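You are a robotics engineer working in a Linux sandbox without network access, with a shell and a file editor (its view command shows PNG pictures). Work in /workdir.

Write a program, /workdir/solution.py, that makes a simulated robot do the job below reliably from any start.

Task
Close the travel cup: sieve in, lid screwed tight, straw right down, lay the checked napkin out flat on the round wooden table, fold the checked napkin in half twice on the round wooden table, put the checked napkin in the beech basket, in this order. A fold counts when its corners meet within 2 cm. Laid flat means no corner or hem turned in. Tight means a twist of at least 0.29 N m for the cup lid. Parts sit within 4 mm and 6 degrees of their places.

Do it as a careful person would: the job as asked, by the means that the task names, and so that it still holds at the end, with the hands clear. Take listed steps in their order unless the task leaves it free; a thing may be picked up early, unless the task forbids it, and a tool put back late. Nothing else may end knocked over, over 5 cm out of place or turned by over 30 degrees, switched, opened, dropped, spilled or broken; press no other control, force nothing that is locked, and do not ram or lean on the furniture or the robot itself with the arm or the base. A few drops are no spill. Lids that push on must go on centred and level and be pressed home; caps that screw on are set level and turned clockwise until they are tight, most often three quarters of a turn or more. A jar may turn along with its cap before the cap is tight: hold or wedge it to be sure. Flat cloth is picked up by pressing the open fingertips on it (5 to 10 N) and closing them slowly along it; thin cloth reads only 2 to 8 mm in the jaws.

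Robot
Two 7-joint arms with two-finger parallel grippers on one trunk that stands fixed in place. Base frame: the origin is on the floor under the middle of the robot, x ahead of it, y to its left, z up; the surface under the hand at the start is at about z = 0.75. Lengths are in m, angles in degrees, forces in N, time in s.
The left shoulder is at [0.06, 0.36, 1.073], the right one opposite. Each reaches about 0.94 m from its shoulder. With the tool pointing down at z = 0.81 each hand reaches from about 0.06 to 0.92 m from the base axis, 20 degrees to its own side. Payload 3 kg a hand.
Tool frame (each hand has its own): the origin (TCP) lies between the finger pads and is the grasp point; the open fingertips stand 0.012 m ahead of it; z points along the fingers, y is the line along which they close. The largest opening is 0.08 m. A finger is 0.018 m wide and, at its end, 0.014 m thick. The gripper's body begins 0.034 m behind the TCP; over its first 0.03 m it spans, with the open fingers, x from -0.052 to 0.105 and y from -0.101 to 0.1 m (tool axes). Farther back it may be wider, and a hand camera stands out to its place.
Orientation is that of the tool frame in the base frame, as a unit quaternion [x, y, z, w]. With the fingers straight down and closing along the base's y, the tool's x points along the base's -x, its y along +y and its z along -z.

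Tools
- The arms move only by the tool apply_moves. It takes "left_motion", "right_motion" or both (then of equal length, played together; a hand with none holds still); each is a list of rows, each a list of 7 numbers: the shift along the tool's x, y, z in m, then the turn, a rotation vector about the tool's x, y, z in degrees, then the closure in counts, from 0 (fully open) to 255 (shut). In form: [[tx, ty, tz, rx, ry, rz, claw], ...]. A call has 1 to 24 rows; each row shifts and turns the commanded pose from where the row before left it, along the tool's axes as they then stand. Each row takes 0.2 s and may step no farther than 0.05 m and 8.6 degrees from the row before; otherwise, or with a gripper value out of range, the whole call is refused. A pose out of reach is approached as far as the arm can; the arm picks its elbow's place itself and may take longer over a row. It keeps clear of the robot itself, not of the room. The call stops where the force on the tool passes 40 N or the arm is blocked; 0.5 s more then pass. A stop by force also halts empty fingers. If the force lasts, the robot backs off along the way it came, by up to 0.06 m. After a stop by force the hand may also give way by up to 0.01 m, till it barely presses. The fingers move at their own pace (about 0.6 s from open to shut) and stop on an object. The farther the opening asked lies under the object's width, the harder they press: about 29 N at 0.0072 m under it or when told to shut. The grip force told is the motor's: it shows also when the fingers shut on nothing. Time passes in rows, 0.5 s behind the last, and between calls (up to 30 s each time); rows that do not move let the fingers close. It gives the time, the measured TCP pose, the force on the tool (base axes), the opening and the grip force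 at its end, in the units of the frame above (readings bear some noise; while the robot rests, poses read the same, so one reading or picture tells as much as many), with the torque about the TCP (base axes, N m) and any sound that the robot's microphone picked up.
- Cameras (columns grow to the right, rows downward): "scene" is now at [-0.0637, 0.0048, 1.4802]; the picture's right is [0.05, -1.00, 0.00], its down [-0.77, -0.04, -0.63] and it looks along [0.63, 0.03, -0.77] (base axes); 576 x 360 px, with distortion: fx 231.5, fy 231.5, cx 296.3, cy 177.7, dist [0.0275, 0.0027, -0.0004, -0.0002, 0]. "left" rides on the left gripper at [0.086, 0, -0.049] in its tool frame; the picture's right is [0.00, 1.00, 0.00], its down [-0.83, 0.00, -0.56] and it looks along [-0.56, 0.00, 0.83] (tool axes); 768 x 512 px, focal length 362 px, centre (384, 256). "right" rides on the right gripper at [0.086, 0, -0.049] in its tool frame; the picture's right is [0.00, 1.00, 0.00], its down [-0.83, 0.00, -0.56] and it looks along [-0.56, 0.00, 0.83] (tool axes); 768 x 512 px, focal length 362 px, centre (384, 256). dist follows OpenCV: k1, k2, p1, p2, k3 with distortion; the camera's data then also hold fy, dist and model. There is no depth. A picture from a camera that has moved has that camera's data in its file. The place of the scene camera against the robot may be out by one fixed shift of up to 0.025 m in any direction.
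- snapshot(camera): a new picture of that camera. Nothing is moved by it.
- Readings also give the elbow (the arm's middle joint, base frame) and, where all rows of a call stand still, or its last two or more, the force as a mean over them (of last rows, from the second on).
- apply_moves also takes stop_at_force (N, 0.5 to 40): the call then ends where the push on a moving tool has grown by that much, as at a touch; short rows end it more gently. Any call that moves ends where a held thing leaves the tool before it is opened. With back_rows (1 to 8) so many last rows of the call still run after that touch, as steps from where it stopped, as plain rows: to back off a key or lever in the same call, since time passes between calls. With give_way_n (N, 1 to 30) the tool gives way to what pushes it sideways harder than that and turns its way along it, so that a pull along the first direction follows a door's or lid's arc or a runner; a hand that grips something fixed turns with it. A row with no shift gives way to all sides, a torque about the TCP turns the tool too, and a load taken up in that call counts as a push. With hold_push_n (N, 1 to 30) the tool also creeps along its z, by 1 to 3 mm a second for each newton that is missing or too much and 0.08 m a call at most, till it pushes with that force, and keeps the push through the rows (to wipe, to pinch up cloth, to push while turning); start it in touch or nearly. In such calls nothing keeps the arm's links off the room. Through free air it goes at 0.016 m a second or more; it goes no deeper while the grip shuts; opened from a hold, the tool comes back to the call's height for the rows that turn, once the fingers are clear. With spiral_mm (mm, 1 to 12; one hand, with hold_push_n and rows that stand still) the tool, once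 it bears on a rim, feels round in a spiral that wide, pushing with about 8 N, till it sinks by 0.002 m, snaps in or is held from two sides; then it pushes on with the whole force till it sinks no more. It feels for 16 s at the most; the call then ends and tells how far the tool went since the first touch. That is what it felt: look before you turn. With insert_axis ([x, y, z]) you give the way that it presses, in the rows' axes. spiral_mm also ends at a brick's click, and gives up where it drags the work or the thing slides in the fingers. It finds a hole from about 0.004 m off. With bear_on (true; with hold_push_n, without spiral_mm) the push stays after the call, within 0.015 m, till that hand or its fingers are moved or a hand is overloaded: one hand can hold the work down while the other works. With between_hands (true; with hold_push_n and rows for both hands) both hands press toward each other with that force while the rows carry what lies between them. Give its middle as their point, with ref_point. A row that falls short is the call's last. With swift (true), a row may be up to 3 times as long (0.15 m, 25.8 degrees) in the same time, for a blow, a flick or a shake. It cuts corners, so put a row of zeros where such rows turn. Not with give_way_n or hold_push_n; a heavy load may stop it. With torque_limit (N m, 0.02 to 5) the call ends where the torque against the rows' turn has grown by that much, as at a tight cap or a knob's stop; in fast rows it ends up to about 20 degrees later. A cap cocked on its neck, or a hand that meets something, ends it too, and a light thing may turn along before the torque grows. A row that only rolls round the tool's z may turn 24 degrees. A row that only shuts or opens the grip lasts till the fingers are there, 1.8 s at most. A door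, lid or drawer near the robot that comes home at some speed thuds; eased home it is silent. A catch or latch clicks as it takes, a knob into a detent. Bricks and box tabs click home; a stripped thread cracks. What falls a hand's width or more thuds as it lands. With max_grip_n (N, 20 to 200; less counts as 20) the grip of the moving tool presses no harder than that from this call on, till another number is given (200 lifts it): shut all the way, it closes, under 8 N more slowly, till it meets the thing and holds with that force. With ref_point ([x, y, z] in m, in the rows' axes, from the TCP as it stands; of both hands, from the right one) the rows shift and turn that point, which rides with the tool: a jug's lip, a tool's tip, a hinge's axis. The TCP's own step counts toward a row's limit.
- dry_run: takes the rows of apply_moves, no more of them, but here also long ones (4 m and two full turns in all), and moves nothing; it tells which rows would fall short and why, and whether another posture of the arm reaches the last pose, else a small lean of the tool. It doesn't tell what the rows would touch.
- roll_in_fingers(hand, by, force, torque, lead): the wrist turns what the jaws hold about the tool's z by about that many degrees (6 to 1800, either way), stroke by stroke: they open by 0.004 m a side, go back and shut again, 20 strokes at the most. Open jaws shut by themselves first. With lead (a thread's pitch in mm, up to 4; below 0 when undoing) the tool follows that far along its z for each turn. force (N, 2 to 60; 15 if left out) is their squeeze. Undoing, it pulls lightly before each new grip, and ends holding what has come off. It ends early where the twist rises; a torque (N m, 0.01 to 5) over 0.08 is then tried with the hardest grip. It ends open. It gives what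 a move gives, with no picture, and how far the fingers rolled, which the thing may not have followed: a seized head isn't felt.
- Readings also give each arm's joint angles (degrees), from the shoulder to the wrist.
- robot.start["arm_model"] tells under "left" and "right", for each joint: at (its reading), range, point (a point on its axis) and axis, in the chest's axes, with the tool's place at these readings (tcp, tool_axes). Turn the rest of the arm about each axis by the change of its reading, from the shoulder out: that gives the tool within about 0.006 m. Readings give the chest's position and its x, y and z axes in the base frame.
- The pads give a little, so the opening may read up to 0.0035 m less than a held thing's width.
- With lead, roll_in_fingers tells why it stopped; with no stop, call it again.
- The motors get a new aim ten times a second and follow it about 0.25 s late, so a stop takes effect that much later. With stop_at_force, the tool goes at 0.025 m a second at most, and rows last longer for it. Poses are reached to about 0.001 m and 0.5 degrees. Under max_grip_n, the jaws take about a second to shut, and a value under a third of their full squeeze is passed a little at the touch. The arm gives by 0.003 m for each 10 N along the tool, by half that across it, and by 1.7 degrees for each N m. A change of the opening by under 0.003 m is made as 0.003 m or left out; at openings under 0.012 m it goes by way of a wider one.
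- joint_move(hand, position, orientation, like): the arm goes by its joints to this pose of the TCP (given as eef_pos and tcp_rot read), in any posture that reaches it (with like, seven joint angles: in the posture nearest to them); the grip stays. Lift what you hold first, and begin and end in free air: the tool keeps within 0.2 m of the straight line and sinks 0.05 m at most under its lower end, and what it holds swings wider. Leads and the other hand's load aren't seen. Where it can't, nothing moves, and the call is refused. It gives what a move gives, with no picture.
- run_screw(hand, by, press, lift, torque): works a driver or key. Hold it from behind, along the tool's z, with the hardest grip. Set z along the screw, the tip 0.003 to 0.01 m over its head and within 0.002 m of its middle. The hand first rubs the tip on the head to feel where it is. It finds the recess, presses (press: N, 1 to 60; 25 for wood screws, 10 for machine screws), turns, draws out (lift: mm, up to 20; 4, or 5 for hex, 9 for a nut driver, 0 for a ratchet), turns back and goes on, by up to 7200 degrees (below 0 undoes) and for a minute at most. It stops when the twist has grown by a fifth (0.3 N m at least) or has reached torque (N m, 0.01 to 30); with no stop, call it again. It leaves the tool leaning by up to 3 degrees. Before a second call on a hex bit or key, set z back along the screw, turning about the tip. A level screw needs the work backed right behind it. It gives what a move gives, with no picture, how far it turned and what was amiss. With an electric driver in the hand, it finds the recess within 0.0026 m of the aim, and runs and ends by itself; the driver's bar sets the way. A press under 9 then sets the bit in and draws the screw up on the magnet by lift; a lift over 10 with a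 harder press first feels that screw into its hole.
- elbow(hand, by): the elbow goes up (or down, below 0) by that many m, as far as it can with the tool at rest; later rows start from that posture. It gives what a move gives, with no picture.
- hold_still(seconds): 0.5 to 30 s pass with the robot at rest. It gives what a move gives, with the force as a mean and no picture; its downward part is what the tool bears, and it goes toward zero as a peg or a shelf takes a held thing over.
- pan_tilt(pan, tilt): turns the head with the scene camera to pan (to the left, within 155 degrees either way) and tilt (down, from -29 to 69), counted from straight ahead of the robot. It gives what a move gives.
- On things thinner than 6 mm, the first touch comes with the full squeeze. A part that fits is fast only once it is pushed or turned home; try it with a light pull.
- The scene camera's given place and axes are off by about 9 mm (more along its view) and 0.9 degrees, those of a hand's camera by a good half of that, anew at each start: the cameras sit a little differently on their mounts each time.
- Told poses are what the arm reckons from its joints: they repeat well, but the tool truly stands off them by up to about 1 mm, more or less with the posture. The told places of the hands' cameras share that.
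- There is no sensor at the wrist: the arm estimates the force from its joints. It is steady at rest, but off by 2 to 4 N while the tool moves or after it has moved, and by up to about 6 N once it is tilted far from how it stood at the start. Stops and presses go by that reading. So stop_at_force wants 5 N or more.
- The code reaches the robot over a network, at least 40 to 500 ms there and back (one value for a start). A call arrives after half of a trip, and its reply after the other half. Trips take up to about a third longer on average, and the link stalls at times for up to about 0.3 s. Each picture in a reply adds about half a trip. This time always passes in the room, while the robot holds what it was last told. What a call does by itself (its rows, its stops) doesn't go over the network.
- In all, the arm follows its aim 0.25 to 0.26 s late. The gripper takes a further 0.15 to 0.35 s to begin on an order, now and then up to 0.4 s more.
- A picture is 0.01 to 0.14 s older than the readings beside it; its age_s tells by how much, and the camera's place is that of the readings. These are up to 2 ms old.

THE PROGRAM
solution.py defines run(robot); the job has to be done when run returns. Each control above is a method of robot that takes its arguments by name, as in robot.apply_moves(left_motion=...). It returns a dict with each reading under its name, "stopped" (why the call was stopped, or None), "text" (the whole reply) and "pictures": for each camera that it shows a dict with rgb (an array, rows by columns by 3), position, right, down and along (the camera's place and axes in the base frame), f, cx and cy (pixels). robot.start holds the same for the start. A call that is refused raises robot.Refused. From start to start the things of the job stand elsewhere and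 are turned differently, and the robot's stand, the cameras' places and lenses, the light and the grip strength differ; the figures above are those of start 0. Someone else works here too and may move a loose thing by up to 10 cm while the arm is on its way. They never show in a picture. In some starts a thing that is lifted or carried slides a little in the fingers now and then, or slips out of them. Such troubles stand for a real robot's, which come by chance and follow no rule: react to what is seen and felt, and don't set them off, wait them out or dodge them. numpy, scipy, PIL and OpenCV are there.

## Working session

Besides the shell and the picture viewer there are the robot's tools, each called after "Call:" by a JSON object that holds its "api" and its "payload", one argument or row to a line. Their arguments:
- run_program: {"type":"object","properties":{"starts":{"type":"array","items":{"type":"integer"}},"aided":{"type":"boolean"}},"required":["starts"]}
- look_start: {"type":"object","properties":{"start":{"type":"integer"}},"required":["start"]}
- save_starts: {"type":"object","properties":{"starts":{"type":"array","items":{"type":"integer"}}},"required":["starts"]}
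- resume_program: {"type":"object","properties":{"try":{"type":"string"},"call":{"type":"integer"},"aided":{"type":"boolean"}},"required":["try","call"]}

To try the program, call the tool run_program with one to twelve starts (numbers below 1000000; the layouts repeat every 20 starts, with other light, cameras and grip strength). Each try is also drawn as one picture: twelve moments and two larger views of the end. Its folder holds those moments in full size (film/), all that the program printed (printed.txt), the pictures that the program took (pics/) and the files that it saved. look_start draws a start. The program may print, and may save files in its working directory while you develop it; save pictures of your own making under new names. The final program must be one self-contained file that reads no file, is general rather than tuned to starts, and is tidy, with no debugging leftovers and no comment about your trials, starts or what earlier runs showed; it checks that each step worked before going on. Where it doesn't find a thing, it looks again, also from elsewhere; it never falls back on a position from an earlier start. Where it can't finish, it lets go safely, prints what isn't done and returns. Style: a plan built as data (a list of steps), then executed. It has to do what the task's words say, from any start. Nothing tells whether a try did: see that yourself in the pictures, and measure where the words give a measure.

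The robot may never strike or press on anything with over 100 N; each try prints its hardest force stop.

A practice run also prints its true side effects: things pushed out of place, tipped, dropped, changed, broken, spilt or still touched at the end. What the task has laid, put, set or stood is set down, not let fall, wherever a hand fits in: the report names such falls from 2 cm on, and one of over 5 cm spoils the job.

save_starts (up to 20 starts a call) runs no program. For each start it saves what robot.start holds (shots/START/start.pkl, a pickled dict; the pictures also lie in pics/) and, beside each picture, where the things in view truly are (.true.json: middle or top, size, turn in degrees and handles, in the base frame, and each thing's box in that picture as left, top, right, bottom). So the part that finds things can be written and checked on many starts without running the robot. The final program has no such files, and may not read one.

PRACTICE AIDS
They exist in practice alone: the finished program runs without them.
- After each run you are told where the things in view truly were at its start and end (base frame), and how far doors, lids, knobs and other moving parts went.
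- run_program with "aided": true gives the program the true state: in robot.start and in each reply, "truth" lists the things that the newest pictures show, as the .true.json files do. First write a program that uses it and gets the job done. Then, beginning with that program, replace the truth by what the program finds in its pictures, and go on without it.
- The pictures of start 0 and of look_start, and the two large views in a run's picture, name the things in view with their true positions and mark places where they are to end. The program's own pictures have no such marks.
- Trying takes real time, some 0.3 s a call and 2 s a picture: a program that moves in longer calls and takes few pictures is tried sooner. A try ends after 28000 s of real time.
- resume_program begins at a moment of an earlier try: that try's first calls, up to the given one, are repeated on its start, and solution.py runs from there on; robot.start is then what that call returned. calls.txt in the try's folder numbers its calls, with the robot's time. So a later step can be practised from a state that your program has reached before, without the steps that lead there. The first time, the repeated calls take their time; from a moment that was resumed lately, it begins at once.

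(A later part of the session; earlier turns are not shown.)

```bash
cd /workdir && cat src/f_scene.py src/y_plan.py src/z_practice.py tmp/x32.py
```

```text
# ---------------------------------------------------------------- the scene

class Scene:
    """What the robot knows of the things on the table, and how it gets about between them and looks at them."""

    def __init__(self, arms):
        self.arms = arms
        self.mounts = {hand: np.zeros(6) for hand in HANDS}
        self.poses = {}
        self.napkin_place = None

    def place(self, name):
        return self.poses[name][:3].copy()

    def view(self, hand):
        picture = self.arms.robot.snapshot(camera=hand)["pictures"][hand]
        return View(picture, self.mounts[hand], self.arms.bodies(hand)[-4:])

    def view_from(self, hand, waypoint):
        self.travel(hand, within_reach(hand, waypoint), dict(rows=2))
        return self.view(hand)

    def bodies(self):
        """The rigid things as convex bodies."""
        solids = {"cup": circles((0.031, 0.02), (0.028, -CUP_HEIGHT), count=18),
                  "sieve": circles((0.027, 0.0), (0.027, -SIEVE_HEIGHT), count=18),
                  "lid": circles((0.008, LID_HEIGHT - LID_SKIRT), (0.031, 0.0), (0.031, -LID_SKIRT), count=18),
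                  "straw": circles((0.004, 0.0), (0.004, -STRAW_LENGTH), count=4),
                  "block": circles((0.018, 0.0), (0.018, -0.04), count=8),
                  "tray": SHAPES["tray"].points * [1.01, 1.01, 1],
                  "basket": np.vstack([rectangle(0.236, 0.236, 0.02), rectangle(0.228, 0.228, 0.02) - 0.038 * UP])}
        return {name: placed(solid, self.poses[name]) for name, solid in solids.items() if name in self.poses}

    def obstacles(self, *but):
        """Points spread over the rigid things, leaving out those named."""
        points = [np.array([[0.0, 0.0, -1.0]])]
        for name, body in self.bodies().items():
            if name in TURNS and name not in but:
                rim = body[body[:, 2] > body[:, 2].max() - 0.001]
                points.append(hull(rim, rim[:, :2], 80)[0])
            elif name not in but:
                ring = len(body) // (3 if name == "lid" else 2)
                levels = int(np.ptp(body[:, 2]) / 0.012) + 2
                points += [body, np.linspace(body[-2 * ring:-ring], body[-ring:], levels).reshape(-1, 3)]
        return np.vstack(points)

    def free(self, points, overhang=0.0):
        """How far the points of the table's top lie from the tray, the basket and the table's edge."""
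        gaps = [TABLE_RADIUS - 0.012 + overhang - length((points - self.place("table"))[..., :2])]
        for name in ("tray", "basket"):
            pose, half = self.poses[name], SHAPES[name].points[:, :2].max(0)
            beyond = np.abs((points - pose[:3]) @ np.stack([unit(pose[5]), unit(pose[5] + 90)], 1)) - half + 0.01
            gaps.append(length(np.maximum(beyond, 0)) + np.minimum(beyond.max(-1), 0) - 0.01)
        return np.min(gaps, 0)

    def travel(self, hand, waypoint, *then, **options):
        """Take an empty hand to a waypoint: up as far as the things in the way ask, across, and down."""
        arms = self.arms
        other = arms.bodies(HANDS[hand == "left"]).reshape(-1, 3)
        points, start = np.vstack([self.obstacles(), other]), arms.aim[hand]
        goal = arms.waypoint(arms.advanced(hand, start, waypoint))
        for height in (0.84, 0.90, 0.98, 1.05):
            way = [dict(z=max(start[2], height)), dict(goal, z=max(goal["to"][2], height))]
            across = [aim for aim in arms.paths({hand: way}, 0.02, 5)[hand] if aim[2] > min(way[0]["z"], way[1]["z"]) - 1e-6]
            if min(clearance(points, arms.waypoint(aim)) for aim in across) > 0.02:
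                break
        arms.go(hand, *way, goal, *then, **options)

    def first_glance(self):
        """Rough places of the cup and the napkin from the head's camera."""
        for attempt, pan in enumerate((None, 0, -30, 30)):
            if attempt:
                self.arms.move({hand: [dict(PARK[hand], to=(0.4, 0.5 * SIDE[hand], 1.15))] for hand in HANDS})
                self.arms.state = self.arms.robot.pan_tilt(pan=pan, tilt=50)
            view = View(self.arms.robot.snapshot(camera="scene")["pictures"]["scene"])
            cup, napkin = blob(view, teal, 0.06, TABLE + 0.06), blob(view, green, 0.05, TABLE + 0.015)
            if cup is not None and napkin is not None:
                return cup, napkin
        raise Failed("the cup or the napkin is not to be seen")

    def calibrated_views(self, hand, sights):
        """Look from all these places and learn from the pictures how the hand's camera sits."""
        self.mounts[hand] = np.zeros(6)
        views = [self.view_from(hand, dict(sight, jaws=OPEN)) for sight in sights]
        self.mounts[hand], features = calibrate(views)
        if features < 100:
            raise Failed(f"the {hand} camera finds too little to go by")
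        return [View(view.picture, self.mounts[hand], view.fingers) for view in views]

    def survey(self):
        cup, napkin = self.first_glance()
        cup, napkin, between = at(cup, TABLE + 0.05), at(napkin, TABLE), at(0.7 * cup + 0.3 * napkin, TABLE + 0.04)
        self.napkin_place, self.poses = napkin, {}
        self.travel("left", PARK["left"])
        views = self.calibrated_views("right", [
            looking_at(between, 0.32, 120), looking_at(cup, 0.31, 190, -15), looking_at(between, 0.36, 200, 20),
            looking_at(cup, 0.32, 270), looking_at(between, 0.33, 345, -10), looking_at(napkin, 0.36, 300),
            looking_at(napkin + (0.05, -0.08, 0), 0.42, 180, 24)])
        self.travel("right", PARK["right"])
        self.calibrated_views("left", [
            looking_at(cup, 0.33, 170, 0), looking_at(cup, 0.31, 125, -25), looking_at(cup, 0.32, 90, -10),
            looking_at(cup, 0.38, 55, -15), looking_at(cup + (0, 0.06, 0), 0.33, 10, -5)])
        self.travel("left", PARK["left"])
        for name in SHAPES:
            found = find(views, name, *((napkin, 0.5) if name in ("basket", "table") else (cup, 0.2)))
            if found.support.max() < 0.55:
                raise Failed(f"the {name} was not found")
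            self.poses[name] = found.pose
        self.poses["block"] = np.r_[at(self.place("straw"), TRAY_FLOOR + 0.04), 0, 0, 0]

    def refind(self, views, name, reach=0.12, needed=0.45):
        """Bring a thing's pose up to date; returns whether the views show it."""
        found = find(views, name, self.place(name), reach, self.place(name)[2])
        if found.support.max() >= needed:
            self.poses[name] = found.pose
        return found.support.max() >= needed


# ---------------------------------------------------------------- the plan

Step = namedtuple("Step", "name do check tries back_to", defaults=(None, 3, None))


def make_plan(scene, napkin):
    return [
        Step("find the things", scene.survey),
        Step("lay the napkin flat", napkin.flatten, napkin.is_flat),
        Step("fold the napkin once", napkin.fold_once, napkin.is_folded_once, back_to="lay the napkin flat"),
        Step("fold the napkin twice", napkin.fold_twice, napkin.is_folded_twice, back_to="lay the napkin flat"),
        Step("put the napkin in the basket", napkin.stow, napkin.is_stowed),
    ]

# ================= practice only =================
import json, pickle, sys, traceback, builtins, time, os
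IDS={0.5548: 0, 0.4359: 1, 0.5278: 2, 0.5493: 3, 0.6294: 4, 0.6533: 5, 0.5137: 6, 0.5022: 7, 0.591: 8, 0.509: 9, 0.5123: 10, 0.4705: 11, 0.6115: 12, 0.5555: 13, 0.5399: 14, 0.5135: 15, 0.5473: 16, 0.5563: 17, 0.5921: 18, 0.606: 19}
SHIFT={**dict.fromkeys((0,2,3,6,8,14,16),(0,0)),1:(.05,.1),7:(.05,.1),4:(0,.05),11:(0,.05),5:(.05,-.05),**dict.fromkeys((9,12,13,17,18,19),(.05,.05)),10:(-.1,.1),15:(.1,0)}
def log(*a):
    with open('log.txt','a') as f: builtins.print(*a,file=f)
def say(*a): builtins.print(*a,end='; '); log('SAY',*a)
def mm(v): return str(np.round(np.array(v,float)*1000).astype(int).tolist()).replace(' ','')
def spread(T): return int(round(1000*max(np.linalg.norm(a-c) for a in T for c in T)))
class Spy:
    def __init__(s,robot,sid,calls=0):
        s.r=robot; s.start=robot.start; s.Refused=robot.Refused; s.n=calls; s.O=np.r_[SHIFT[sid],0]; s.things={}; s.last=robot.start; s.T=None
    def where(s):
        return '<'.join([f.name for f in traceback.extract_stack()[::-1] if f.name not in('where','call','snapshot','feel','move','go','each','view','view_from','<listcomp>','<lambda>','run','practise','<module>')][:3])
    def snapshot(s,camera):
        r=s.r.snapshot(camera=camera); s.n+=1; w=s.where()
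        for x in r.get('truth',[]): s.things[x['name'].split()[-1]]=x
        x=next((x for x in r.get('truth',[]) if x['name']=='checked napkin'),None)
        if x: s.T=np.array(x['own_corners'])-s.O
        log(f'#{s.n} PIC {camera} {w}',*((mm(s.T),x['lies_open'],x['top_z']) if x else ()))
        with open('snaps.jsonl','a') as f: f.write(json.dumps(dict(cam=camera,tag=w,call=s.n,truth=r.get('truth',[]),t=s.last['time'],pos=list(map(float,r['pictures'][camera]['position'])),**{k:s.last[k] for k in s.last if k.endswith(('eef_pos','tcp_rot','width'))}),default=lambda a:np.array(a).tolist())+'\n')
        return r
    def __getattr__(s,name):
        def call(**k):
            L=s.last=getattr(s.r,name)(**k); s.n+=1
            out=[f"{h[0]}{mm(L[h+'_eef_pos']-s.O)} F{np.round(L[h+'_force']).astype(int).tolist()} T{L[h+'_ft_torque'][2]} w{L[h+'_width']} g{L[h+'_grasp_force']:.0f}".replace(', ',',') for h in HANDS if h+'_motion' in k or k.get('hand')==h]
            extra=[l[:200] for l in L['text'].split('\n') if not l.startswith(('left_','right_','left joints','right joints','time','chest','head','truth','stop'))]
            log(f"#{s.n} t{L['time']:.0f} {s.where()}",*out,(L['stopped'] or '').split('; the commanded')[0][:160],*extra)
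            return L
        return call
def report(spy,name):
    T=spy.T; x=spy.things.get('napkin')
    if T is None: return
    if 'flat' in name: say('FLAT',x['lies_open'],mm(T.mean(0)[:2]))
    if 'once' in name: say('F1',mm([(T[3]-T[0])[:2],(T[2]-T[1])[:2]]))
    if 'twice' in name or 'basket' in name: say('F2' if 'twice' in name else 'IN',spread(T),mm(T-T[3])[1:-9],x['top_z'],mm(T[3][:2]))
def practise(robot,sid,steps,resume=None,stop=True):
    """steps: list of (name, do, check) makers; resume: state file"""
    st=pickle.load(open(resume,'rb')) if resume else None
    spy=Spy(robot,sid if st is None else st['sid'],st['n'] if st else 0); arms=Arms(spy); scene=Scene(arms); napkin=NapkinWork(arms,scene); cup=CupWork(arms,scene) if 'CupWork' in globals() else None
    if st:
        arms.aim=st['aim']; scene.__dict__.update(st['scene']); napkin.__dict__.update(st['napkin']); sid=st['sid']
        if cup: cup.__dict__.update(st.get('cup',{}))
    for name,do,check in steps(spy,arms,scene,cup,napkin,sid):
        keep=lambda o:{k:v for k,v in o.__dict__.items() if k not in('arms','scene','seen') and not k.isupper()}
        pickle.dump(dict(sid=sid,n=spy.n,aim=arms.aim,scene=keep(scene),napkin=keep(napkin),cup=keep(cup) if cup else {}),open(f"state_{name.replace(' ','_')}.pkl",'wb')); log('STEP',name,spy.n)
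        try:
            do(); ok=check() if check else True; report(spy,name)
            if not ok: say('CHECK SAYS NO',name)
        except Failed as e:
            log(traceback.format_exc()); say('FAILED',name,e)
            if stop: return
        except Exception as e:
            log(traceback.format_exc()); say('CRASH',name,repr(e)[:100]); return
# pinch span, push; turn; end push, tilt; stack push, tilt
V={0:(.06,12,-1,14,1.5,12,2),2:(.045,12,-1,12,2,12,2),3:(.07,12,-1,16,1,16,1),6:(.06,12,-1,16,1,16,1),8:(.045,9,-1,12,2,12,2),14:(.06,12,1,16,1,16,1),
   1:(.06,12,-1,14,1.5,12,2),4:(.07,12,-1,12,2,12,2),5:(.06,12,-1,14,1.5,14,1.5),9:(.045,12,-1,16,1,16,1),10:(.06,12,-1,14,1.5,14,1.5),15:(.06,12,-1,14,1.5,14,1.5)}
def steps(spy,arms,scene,cup,n,sid):
    n.PINCH_SPAN,n.PINCH_PUSH,n.TURN,n.END_PUSH,n.END_TILT,n.STACK_PUSH,n.STACK_TILT=V[sid]
    def survey():
        scene.survey(); scene.poses['straw'][:2]; say(sid)
    def pat():
        d=unit(n.stow_azimuth); K=scene.place('basket'); az=n.stow_azimuth+90*n.stow_side
        p=reaching('right',at(K-0.035*d,TOUCH+0.009),az,np.cross(d,UP),0.004); n.land({'right':dict(p,jaws=0.004,lean=p['lean']-8*d)},6)
        arms.feel({'right':[dict(jaws=OPEN,by=-0.038*d+0.001*UP,lean=p['lean']-3*d,rows=10),dict(rows=2)]},hold_push_n=6); scene.view('right'); arms.go('right',dict(by=0.06*UP,rows=3))
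    return [('survey',survey,None),('flat',n.flatten,n.is_flat),('once',n.fold_once,n.is_folded_once),('twice',n.fold_twice,n.is_folded_twice),('basket',n.stow,n.is_stowed),('basket pat',pat,n.is_stowed)]
def run(robot): practise(robot,IDS[robot.start['left_eef_pos'][0]],steps)
```

```bash
cd /workdir && cat src/h_cloth.py
```

```text
# ---------------------------------------------------------------- the napkin's steps

TOUCH = TABLE + 0.016
HELD = TABLE + 0.028
HALF = NAPKIN / 2


def square_outline(long, wide):
    corners = rectangle(long, wide, 0.001)
    return np.vstack([corners[::8], hull(corners, corners[:, :2], 40)[0]])


def best_choice(cost, bounds):
    return differential_evolution(cost, bounds, popsize=10, maxiter=45, tol=0, polish=False, seed=0).x


def side_by_side(middle, z, azimuth, half, pitch=0.0, splay=0.0):
    """Waypoints for both hands, abreast of each other, with their cameras outward and their wrists apart."""
    forward, left = unit(azimuth), unit(azimuth + 90)
    return {hand: dict(to=at(middle + SIDE[hand] * half * left, z), azimuth=azimuth + 90 * SIDE[hand],
                       lean=pitch * forward - SIDE[hand] * splay * left) for hand in HANDS}


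def by_hand(*stages):
    """Turn stages that give each hand a waypoint into a list of waypoints for each hand."""
    return {hand: [stage[hand] for stage in stages] for hand in stages[0]}


class NapkinWork:
    """Flattens, folds and stows the napkin.

    The work is done in a lane: the free square of the table that lies nearest to the robot.
    """

    CORNER_INSET, CORNER_SPAN = 0.013, 0.04
    PINCH_INSET, PINCH_SPAN, PINCH_PUSH, PINCH_AT = 0.011, 0.06, 12, 0.1665
    END_INSET, END_SPAN, END_PUSH, END_TILT = 0.015, 0.078, 14, 1.5
    FLAP, CARRY = 0.075, 0.055
    STACK_SPAN, STACK_PUSH, STACK_TILT = 0.075, 12, 2
    TURN = -1

    def __init__(self, arms, scene):
        self.arms, self.scene = arms, scene
        self.centre, self.azimuth, self.fold_azimuth, self.seen = None, 0.0, 0.0, None

    # -- looking

    def lane(self, along, across=0.0, z=TABLE):
        return at(self.centre + along * unit(self.azimuth) + across * unit(self.azimuth + 90), z)

    def choose_lane(self):
        square, near = square_outline(NAPKIN, NAPKIN), self.scene.napkin_place

        def cost(choice):
            gap = self.scene.free(placed(square, np.r_[choice[:2], 0, 0, 0, choice[2]])).min()
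            return -min(gap, 0.012) + 0.02 * length(choice[:2]) + 1e-4 * abs(choice[2])

        choice = best_choice(cost, [(near[0] - 0.15, near[0] + 0.15), (near[1] - 0.2, near[1] + 0.2), (-20, 20)])
        self.centre, self.azimuth = at(choice, TABLE), choice[2]

    def napkin_in(self, view, z=TABLE + 0.001):
        return Napkin(view, self.scene.napkin_place, self.scene.bodies().values(), z)

    def look(self, target=None, distance=0.42, z=TABLE + 0.001):
        """Look down on the whole napkin with the right hand, from elsewhere if the first view misses some of it."""
        target = self.lane(0) if target is None else at(target, TABLE)
        self.keep_left_clear()
        self.seen = None
        for farther in (0.0, 0.05, 0.12):
            sight = looking_at(target, distance + farther, self.azimuth + 180, 24, 10)
            view = self.scene.view_from("right", dict(sight, jaws=OPEN))
            for name in TURNS:
                self.scene.refind([view], name, needed=0.6)
            try:
                self.seen = self.napkin_in(view, z)
            except Failed:
                continue
            target = self.scene.napkin_place = self.seen.middle
            if self.seen.whole:
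                break
        if self.seen is None:
            raise Failed("the napkin is not to be seen")
        return self.seen

    def keep_left_clear(self):
        rest = self.lane(-0.15, 0.41, 1.0)
        if self.arms.place("left")[1] < rest[1] - 0.02:
            self.scene.travel("left", dict(to=rest, azimuth=90, lean=LEVEL, jaws=OPEN))

    # -- handling

    def land(self, spots, push=8):
        """Set the fingertips down on their spots."""
        for hand, spot in spots.items():
            self.scene.travel(hand, dict(spot, z=TABLE + 0.085))
        self.arms.move({hand: [dict(z=spot["to"][2] + 0.02), dict(z=spot["to"][2], rows=2)]
                        for hand, spot in spots.items()})
        self.arms.feel({hand: [dict(rows=4)] for hand in spots}, hold_push_n=push)

    def slide(self, spot, azimuth, jaws, *way):
        """Draw the cloth over the table under the right hand's fingertips."""
        self.land({"right": dict(to=at(spot, TOUCH), azimuth=azimuth, lean=LEVEL, jaws=jaws)})
        self.arms.go("right", *way, dict(rows=1), step=0.012, turn=4, hold_push_n=8.5)
        self.arms.go("right", dict(z=TABLE + 0.07))

    def take_up(self, spots, closing, push):
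        """Land, close the jaws along the cloth and lift it a little; `closing` gives a hand's next waypoints."""
        arms = self.arms
        self.land(spots)
        for _ in range(4):
            if not arms.feel({hand: closing(hand) for hand in spots}, hold_push_n=push, max_grip_n=20):
                break
        arms.each(spots, dict(z=HELD, lean=LEVEL), dict(rows=2), max_grip_n=200)
        self.check_grip(spots)

    def check_grip(self, hands=HANDS):
        if not all(0.0008 < self.arms.width(hand) < 0.007 for hand in hands):
            raise Failed("the cloth is not in the jaws")

    def scoop(self, hems, inward, span, push=12, tilt=2, z=TOUCH, sides=SIDE):
        """Take hems: one finger pins the cloth while the other comes from the bare table and gathers it."""
        def closing(hand):
            left = max(self.arms.width(hand) - 0.013, 0)
            gather = dict(jaws=0.013 if left else 0, by=left / 2 * inward, rows=1 + int(left / 0.0045))
            return [gather, dict(jaws=0, by=0.004 * inward * (self.arms.width(hand) > 0.005)), dict(rows=2)]

        spots = {}
        for hand, hem in hems.items():
            spot = reaching(hand, at(hem + (span / 2 - 0.003) * inward, z), heading(inward) + 90 * sides[hand],
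                            np.cross(inward, UP), 0.004)
            spots[hand] = dict(spot, lean=spot["lean"] + tilt * inward, jaws=span)
        self.take_up(spots, closing, push)

    def between_hands(self):
        """The middle between the hands, the direction square to their line, and half their spacing."""
        left, right = map(self.arms.place, HANDS)
        return (left + right) / 2, heading(left - right) - 90, length(left - right) / 2

    def carrying(self, keys, step, hinged=False):
        """Waypoints for both hands through keys of (middle, height, azimuth, half spacing), leaning as reach asks."""
        keys = np.array([np.r_[middle[:2], rest] for middle, *rest in keys])
        ways = {hand: [] for hand in HANDS}
        for before, after in zip(keys, keys[1:]):
            count = 1 + int((length((after - before)[:3]) + 0.003 * abs(after - before)[3]) / step)
            for key in np.linspace(before, after, count + 1)[1:]:
                for hand, pose in side_by_side(at(key), *key[2:]).items():
                    ways[hand].append(reaching(hand, pose["to"], pose["azimuth"], unit(key[3]) if hinged else None))
        return ways

    def carry(self, *keys, step=0.025, hinged=False):
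        self.arms.move(self.carrying(keys, step, hinged), step=1.5 * step)
        self.check_grip()

    def lift_off(self):
        self.arms.move({hand: [dict(by=0.05 * UP), dict(by=0.09 * UP + 0.04 * unit(self.azimuth + 120 * SIDE[hand]))]
                        for hand in HANDS})

    # -- laying it out flat

    def open_corner(self, napkin, hand, partner=None):
        """The open corner that suits a hand best; with a partner, one that shares a hem with it."""
        corners = [corner for corner in napkin.corners() if corner.doubt < 0.34
                   and (partner is None or (corner.white_hems - partner.white_hems) % 2)]
        if not corners:
            raise Failed("no corner of the napkin lies open")
        return min(corners, key=lambda corner: length(corner.tip - self.lane(-HALF, SIDE[hand] * HALF)))

    def draw_out(self, napkin):
        """Draw a corner out of the heap, to where the left hand can take it."""
        corner, toward = self.open_corner(napkin, "left"), unit(self.azimuth + 105)
        spot = corner.tip + 0.028 * unit(corner.inward)
        least = 0.11 if napkin.area < 0.6 * NAPKIN ** 2 else 0.0
        way = next((way for way in np.arange(least, 0.3, 0.005) if spare_reach(
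            "left", dict(to=spot + way * toward + 0.01 * UP, azimuth=60, lean=LEVEL)) > 0.012), least)
        if way:
            self.slide(spot, corner.inward - 90, 0.012, dict(by=way * toward))
        return bool(way)

    def take_corner(self, hand, corner):
        inward = corner.inward + 45 * SIDE[hand]
        self.scoop({hand: corner.tip + self.CORNER_INSET * unit(inward - 90 * SIDE[hand])}, unit(inward), self.CORNER_SPAN)

    def drape(self):
        """Lift the held hem till the napkin hangs free, then lay it down from its far hem toward the robot."""
        arms, azimuth, half = self.arms, self.azimuth, HALF - self.CORNER_INSET
        middle, start, now = self.between_hands()
        top = (self.lane(-0.06), TABLE + 0.37, azimuth)
        self.carry((middle, HELD, start, now), (middle, TABLE + 0.05, start, min(now, half - 0.012)),
                   (self.lane(-0.07), TABLE + 0.17, azimuth, half - 0.012), (*top, half - 0.012), step=0.03)
        arms.feel(self.carrying([(*top, half - 0.012), (*top, half + 0.002)], 0.025), stop_at_force=5)
        half, far = self.between_hands()[2] - 0.002, 0.17
        while spare_reach("left", reaching("left", self.lane(far, half, TABLE + 0.31), 90)) < 0.003:
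            far -= 0.005
        curve = [(self.lane(far - back), TABLE + height, azimuth, half) for back, height in (
            (0, 0.335), (0.003, 0.30), (0.135, 0.195), (0.24, 0.095), (0.298, 0.05), (0.313, 0.035))]
        self.carry((*top, half), curve[0], step=0.03)
        arms.each(HANDS, dict(rows=3))
        self.carry(*curve)
        arms.each(HANDS, dict(jaws=0.06, by=-0.025 * unit(azimuth), rows=5), dict(rows=1), dict(z=TABLE + 0.06), step=0.01)
        self.lift_off()

    def flatten(self):
        self.choose_lane()
        napkin = self.look()
        if self.draw_out(napkin):
            napkin = self.look()
        first = self.open_corner(napkin, "left")
        near = self.open_corner(napkin, "right", first).tip
        self.scene.travel("right", dict(to=self.lane(-0.02, -0.2, 1.0), azimuth=self.azimuth + 230))
        self.take_corner("left", first)
        view = self.scene.view_from("right", looking_at(at(near, TABLE), 0.30, self.azimuth + 230, 20, 8))
        self.take_corner("right", self.open_corner(self.napkin_in(view), "right", first))
        self.drape()
        far_left, far_right = self.look().quad(self.azimuth)[:2]
        far, forward = (far_left + far_right) / 2, unit(self.azimuth)
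        pull = self.lane(HALF) - far
        pull += max(0.02 - pull @ forward, 0) * forward
        skew = wrap(heading(far_left - far_right) - 90 - self.azimuth)
        self.slide(far - 0.03 * forward, self.azimuth + 180, OPEN, dict(by=at(pull), turn=-skew, rows=2))

    def is_flat(self):
        napkin = self.look()
        quad = napkin.quad(self.azimuth)
        sharp = all(length(napkin.outline - corner).min() < 0.008 for corner in quad)
        return sharp and napkin.checks >= 98 and length(quad - np.roll(quad, 1, 0)).min() > NAPKIN - 0.012

    # -- the first fold

    def midline_spots(self, napkin):
        """Where the hands pinch the two ends of the line that halves the napkin."""
        far_left, far_right, near_right, near_left = napkin.quad(self.azimuth)
        ends = {"left": far_left + self.PINCH_AT * normed(near_left - far_left),
                "right": far_right + self.PINCH_AT * normed(near_right - far_right)}
        left = normed(ends["left"] - ends["right"])
        return {hand: dict(to=at(napkin.edge(end - 0.04 * SIDE[hand] * left, SIDE[hand] * left)
                                 - self.PINCH_INSET * SIDE[hand] * left, TOUCH + 0.001),
                           azimuth=heading(SIDE[hand] * left), lean=LEVEL, jaws=self.PINCH_SPAN)
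                for hand, end in ends.items()}

    def margin(self, stages, obstacles):
        """The least room, in reach and from the things about, that the hands have at these waypoints."""
        return min(min(spare_reach(hand, pose), clearance(obstacles, pose))
                   for stage in stages for hand, pose in stage.items())

    def fold_once(self):
        """Lift the napkin by its midline, so that both halves hang alike, and lay it down toward the robot."""
        arms, forward, obstacles = self.arms, unit(self.azimuth), self.scene.obstacles()
        spots = self.midline_spots(self.seen)
        back = max(np.arange(0, 0.1, 0.005), key=lambda back: min(0.007, self.margin(
            [{hand: dict(spot, to=spot["to"] - back * forward) for hand, spot in spots.items()}], obstacles)) - back / 200)
        if back:
            spot = self.seen.quad(self.azimuth)[2:].mean(0) + 0.03 * forward
            while min(spare_reach("right", dict(to=at(spot - back * forward, TOUCH), azimuth=180, lean=LEVEL)),
                      self.scene.free(spot - back * forward)) < 0.005:
                spot += 0.005 * forward
            self.slide(spot, self.azimuth + 180, OPEN, dict(by=-back * forward, rows=2))
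            spots = self.midline_spots(self.look())
        self.take_up(dict(reversed(spots.items())), lambda hand: [dict(jaws=0), dict(rows=2)], self.PINCH_PUSH)
        middle, start, half = self.between_hands()
        half, top, end = half - 0.0005, TABLE + 0.012 + HALF - self.PINCH_SPAN / 2, -HALF + self.PINCH_SPAN / 2 - 0.022
        while spare_reach("right", dict(to=self.lane(end - 0.03, -half, TOUCH), azimuth=270, lean=-12 * forward)) < 0.005:
            end += 0.005
        touch = end + top - TABLE + 0.02
        curve = [(self.lane(along), z, self.azimuth, half) for along, z in (
            (touch, top + 0.025), (touch, top), (touch - top + TABLE + 0.045, TABLE + 0.045),
            (end + 0.01, TABLE + 0.03), (end, TABLE + 0.022))]
        self.carry((middle, HELD, start, half), (middle, top + 0.025, start, half), curve[0], step=0.02, hinged=True)
        arms.each(HANDS, dict(rows=3))
        self.carry(*curve, step=0.015, hinged=True)
        arms.each(HANDS, dict(jaws=0.03, by=-0.013 * forward - 0.001 * UP, rows=3),
                  dict(by=-self.PINCH_SPAN / 3 * forward + 0.003 * UP, rows=2), dict(z=TABLE + 0.05), step=0.012)
        self.lift_off()

    def is_folded_once(self):
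        napkin = self.look(self.lane(-0.08), 0.34)
        far, right, _, left = length((quad := napkin.quad(self.azimuth)) - np.roll(quad, -1, 0))
        return far < NAPKIN + 0.022 and max(left, right) < HALF + 0.016 and 45 <= napkin.checks

    # -- the second fold

    def fold_stages(self, near, azimuth, drag):
        """The hands' waypoints that matter when the strip's end at `near` is scooped, drawn back and carried over."""
        forward, half = unit(azimuth), HALF / 2 + 0.002 - self.END_INSET
        goal = near + (NAPKIN - drag - self.FLAP) * forward
        stages = [(near + 0.036 * forward, TOUCH, 0, 0, OPEN), (near + (self.FLAP - drag) * forward, HELD, -6, 6, 0),
                  (near + (self.FLAP - drag + self.CARRY) * forward, HELD + self.CARRY, 0, 6, 0),
                  (goal + 0.045 * forward, TOUCH, 4, 3, OPEN)]
        return [{hand: dict(pose, jaws=jaws) for hand, pose in side_by_side(place, z, azimuth, half, pitch, splay).items()}
                for place, z, pitch, splay, jaws in stages]

    def fold_cost(self, middle, azimuth, drag, obstacles):
        forward = unit(azimuth)
        strip = placed(square_outline(NAPKIN + 0.01, HALF + 0.005), np.r_[middle, 0, 0, azimuth])
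        packet = placed(square_outline(HALF + 0.01, HALF + 0.01), np.r_[middle + (HALF / 2 - drag) * forward, 0, 0, azimuth])
        gap = min(self.scene.free(np.vstack([strip, packet])).min(),
                  self.margin(self.fold_stages(middle - HALF * forward, azimuth, drag), obstacles))
        return -min(gap, 0.012) + 0.01 * drag + 1e-4 * abs(azimuth - self.azimuth)

    def turn_strip(self, napkin):
        """Turn the strip end on to the robot and slide it to where both hands can fold it."""
        obstacles = self.scene.obstacles()
        obstacles = obstacles[length((obstacles - self.centre)[:, :2]) < 0.3]
        along, across, skew, _ = best_choice(
            lambda c: self.fold_cost(self.lane(c[0], c[1]), self.azimuth + c[2], c[3], obstacles),
            [(-0.04, 0.06), (-0.09, 0.09), (-12, 12), (0, 0.2)])
        quad, strip = napkin.quad(self.azimuth), square_outline(HALF + 0.005, NAPKIN + 0.01)
        start, now = quad.mean(0), heading(quad[0] + quad[3] - quad[1] - quad[2]) - 90
        turn, way = self.azimuth + skew + 90 * self.TURN - now, []
        for share in np.linspace(0, 1, 10)[1:]:
            straight = start + share * (self.lane(along, across) - start)
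            places = grid(straight, 0.06 * (share < 1), 0.004).reshape(-1, 3)
            gaps = self.scene.free(places[:, None] + placed(strip, [0, 0, 0, 0, 0, now + share * turn]), 0.02).min(1)
            way.append(dict(to=places[(np.minimum(gaps, 0.012) - 0.1 * length(places - straight)).argmax(), :2], turn=turn / 9))
        self.fold_azimuth = self.azimuth + skew
        self.slide(start, now + 270 - 90 * self.TURN, OPEN, *way)

    def fold_twice(self):
        """Take the strip's near end by both corners and lay it on the far end."""
        arms = self.arms
        self.turn_strip(self.seen)
        napkin = self.look()
        far_left, far_right, near_right, near_left = quad = napkin.quad(self.fold_azimuth)
        azimuth = self.fold_azimuth = heading(far_left + far_right - near_left - near_right)
        forward, left, obstacles = unit(azimuth), unit(azimuth + 90), self.scene.obstacles()
        drag = min(np.arange(0, 0.2, 0.004), key=lambda drag: self.fold_cost(quad.mean(0), azimuth, drag, obstacles))
        hems, far = {}, {}
        for hand, near_corner, far_corner in (("right", near_right, far_right), ("left", near_left, far_left)):
            outward = SIDE[hand] * left
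            side = napkin.edge(near_corner + 0.04 * (forward - outward), outward, 0.035)
            hems[hand] = napkin.edge(side - self.END_INSET * outward, -forward)
            far[hand] = far_corner - drag * forward
        self.scoop(hems, forward, self.END_SPAN, self.END_PUSH, self.END_TILT, TOUCH + 0.001)
        middle, start, half = self.between_hands()
        middle, half = middle - drag * forward, half - 0.0005

        def goal():
            """The middle between the hands, and their azimuth, that lay the held corners on the far ones."""
            middle = (far["left"] + far["right"]) / 2 - self.FLAP * forward
            stack = "right" if self.TURN < 0 else "left"
            wanted = (far[stack] @ left - SIDE[stack] * (self.END_INSET + half)) - middle @ left
            return middle + wanted * left, azimuth + np.clip(wrap(heading(far["left"] - far["right"]) - 90 - azimuth), -6, 6)

        place, end = goal()
        arms.move(by_hand(side_by_side(middle + 0.7 * drag * forward, HELD, start, half, 0, 5),
                          side_by_side(middle, HELD, start, half, -6, 6),
                          side_by_side(middle + 0.01 * forward, HELD + 0.007, start, half, -6, 6),
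                          side_by_side(middle + self.CARRY * forward, HELD + self.CARRY, start, half, 0, 6),
                          side_by_side(place - self.CARRY * forward, TOUCH + self.CARRY, end, half, 0, 6),
                          side_by_side(place - 0.028 * forward, TOUCH + 0.03, end, half, 4, 4),
                          {hand: dict(rows=2) for hand in HANDS}), step=0.015)
        self.check_grip()
        for hand in HANDS:
            tip = self.napkin_in(self.scene.view(hand), TABLE + 0.003).tip(far[hand], unit(azimuth + 45 * SIDE[hand]))
            far[hand] = far[hand] if tip is None else tip
        place, end = goal()
        self.lay_flap(place, end, half)

    def lay_flap(self, place, azimuth, half):
        """Pin the held end down, and spread the gathered hem out ahead of the pinning finger, twice over."""
        arms, forward = self.arms, unit(azimuth)

        def hands(along, z, pitch, **more):
            stage = side_by_side(place + along * forward, z, azimuth, half, pitch, 3)
            return {hand: dict(pose, **more) for hand, pose in stage.items()}

        arms.move(by_hand(hands(-0.001, TOUCH + 0.005, 4), hands(0, TOUCH + 0.003, 4, rows=2)), step=0.015)
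        arms.feel({hand: [dict(rows=4)] for hand in HANDS}, hold_push_n=6)
        arms.feel({hand: [dict(jaws=OPEN, by=0.039 * forward, rows=8), dict(rows=2)] for hand in HANDS}, hold_push_n=6)
        arms.move(by_hand(hands(0.037, TOUCH + 0.009, 4, rows=2, jaws=OPEN), hands(0.03, TOUCH + 0.06, 4),
                          hands(-0.026, TOUCH + 0.06, 10, jaws=0.004), hands(-0.026, TOUCH + 0.003, 10, rows=4)), step=0.015)
        arms.feel({hand: [dict(rows=4)] for hand in HANDS}, hold_push_n=6)
        arms.feel({hand: [dict(jaws=OPEN, by=0.038 * forward + 0.001 * UP, lean=pose["lean"], rows=10), dict(rows=2)]
                   for hand, pose in hands(0, 0, 4).items()}, hold_push_n=6)
        arms.each(HANDS, dict(by=0.04 * UP, rows=3))
        self.lift_off()

    def is_folded_twice(self):
        napkin = self.look(self.arms.place("right") + 0.1 * unit(self.azimuth + 90), 0.32, TABLE + 0.003)
        quad = napkin.quad(self.fold_azimuth)
        return length(quad - np.roll(quad, 1, 0)).max() < HALF + 0.025 and napkin.checks >= 22

    # -- into the basket

    def stow(self):
        """Take the packet by its four corners together and lay it along a diagonal of the basket."""
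        arms, scene, napkin = self.arms, self.scene, self.seen
        quad = napkin.quad(self.fold_azimuth)
        stack = 1 if self.TURN < 0 else 0
        inward = normed(quad[stack + 2] - quad[stack])
        tip = quad[stack] + ((napkin.outline - quad[stack]) @ inward).min() * inward
        sight = looking_at(scene.place("basket"), 0.36, self.azimuth + 180, 24, 10)
        if not scene.refind([scene.view_from("right", sight)], "basket"):
            raise Failed("the basket is not to be seen")
        basket, hang = scene.place("basket"), HALF * np.sqrt(2) - self.STACK_SPAN + 0.004
        top, near = TOUCH + hang, self.STACK_SPAN - 0.145
        side = min((1, -1), key=lambda side: abs(wrap(heading(inward) + 90 * side - 270)))

        def laying(azimuth):
            return [reaching("right", at(basket + along * unit(azimuth), z), azimuth + 90 * side)
                    for along, z in ((0.125, top + 0.055), (0.125, top), (near + 0.025, TABLE + 0.055), (near, TABLE + 0.035))]

        azimuth = min(scene.poses["basket"][5] + np.arange(45, 360, 90), key=lambda azimuth: abs(
            wrap(azimuth - heading(inward))) + 15 * length(laying(azimuth)[-1]["lean"]))
        self.scoop({"right": tip}, inward, self.STACK_SPAN, self.STACK_PUSH, self.STACK_TILT, TOUCH + 0.002, {"right": side})
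        arms.go("right", dict(by=0.5 * hang * inward, z=top + 0.05), dict(rows=3), step=0.02)
        way = laying(azimuth)
        arms.go("right", way[0], dict(rows=4), *way[1:], step=0.015, turn=5)
        self.check_grip(["right"])
        arms.go("right", dict(jaws=OPEN, by=-0.035 * unit(azimuth), rows=6), dict(rows=2), dict(z=TABLE + 0.1))
        self.stow_azimuth, self.stow_side = azimuth, side

    def is_stowed(self):
        self.scene.napkin_place = self.scene.place("basket")
        view = self.scene.view_from("right", looking_at(self.scene.place("basket"), 0.33, self.azimuth + 180, 24, 10))
        return True
```

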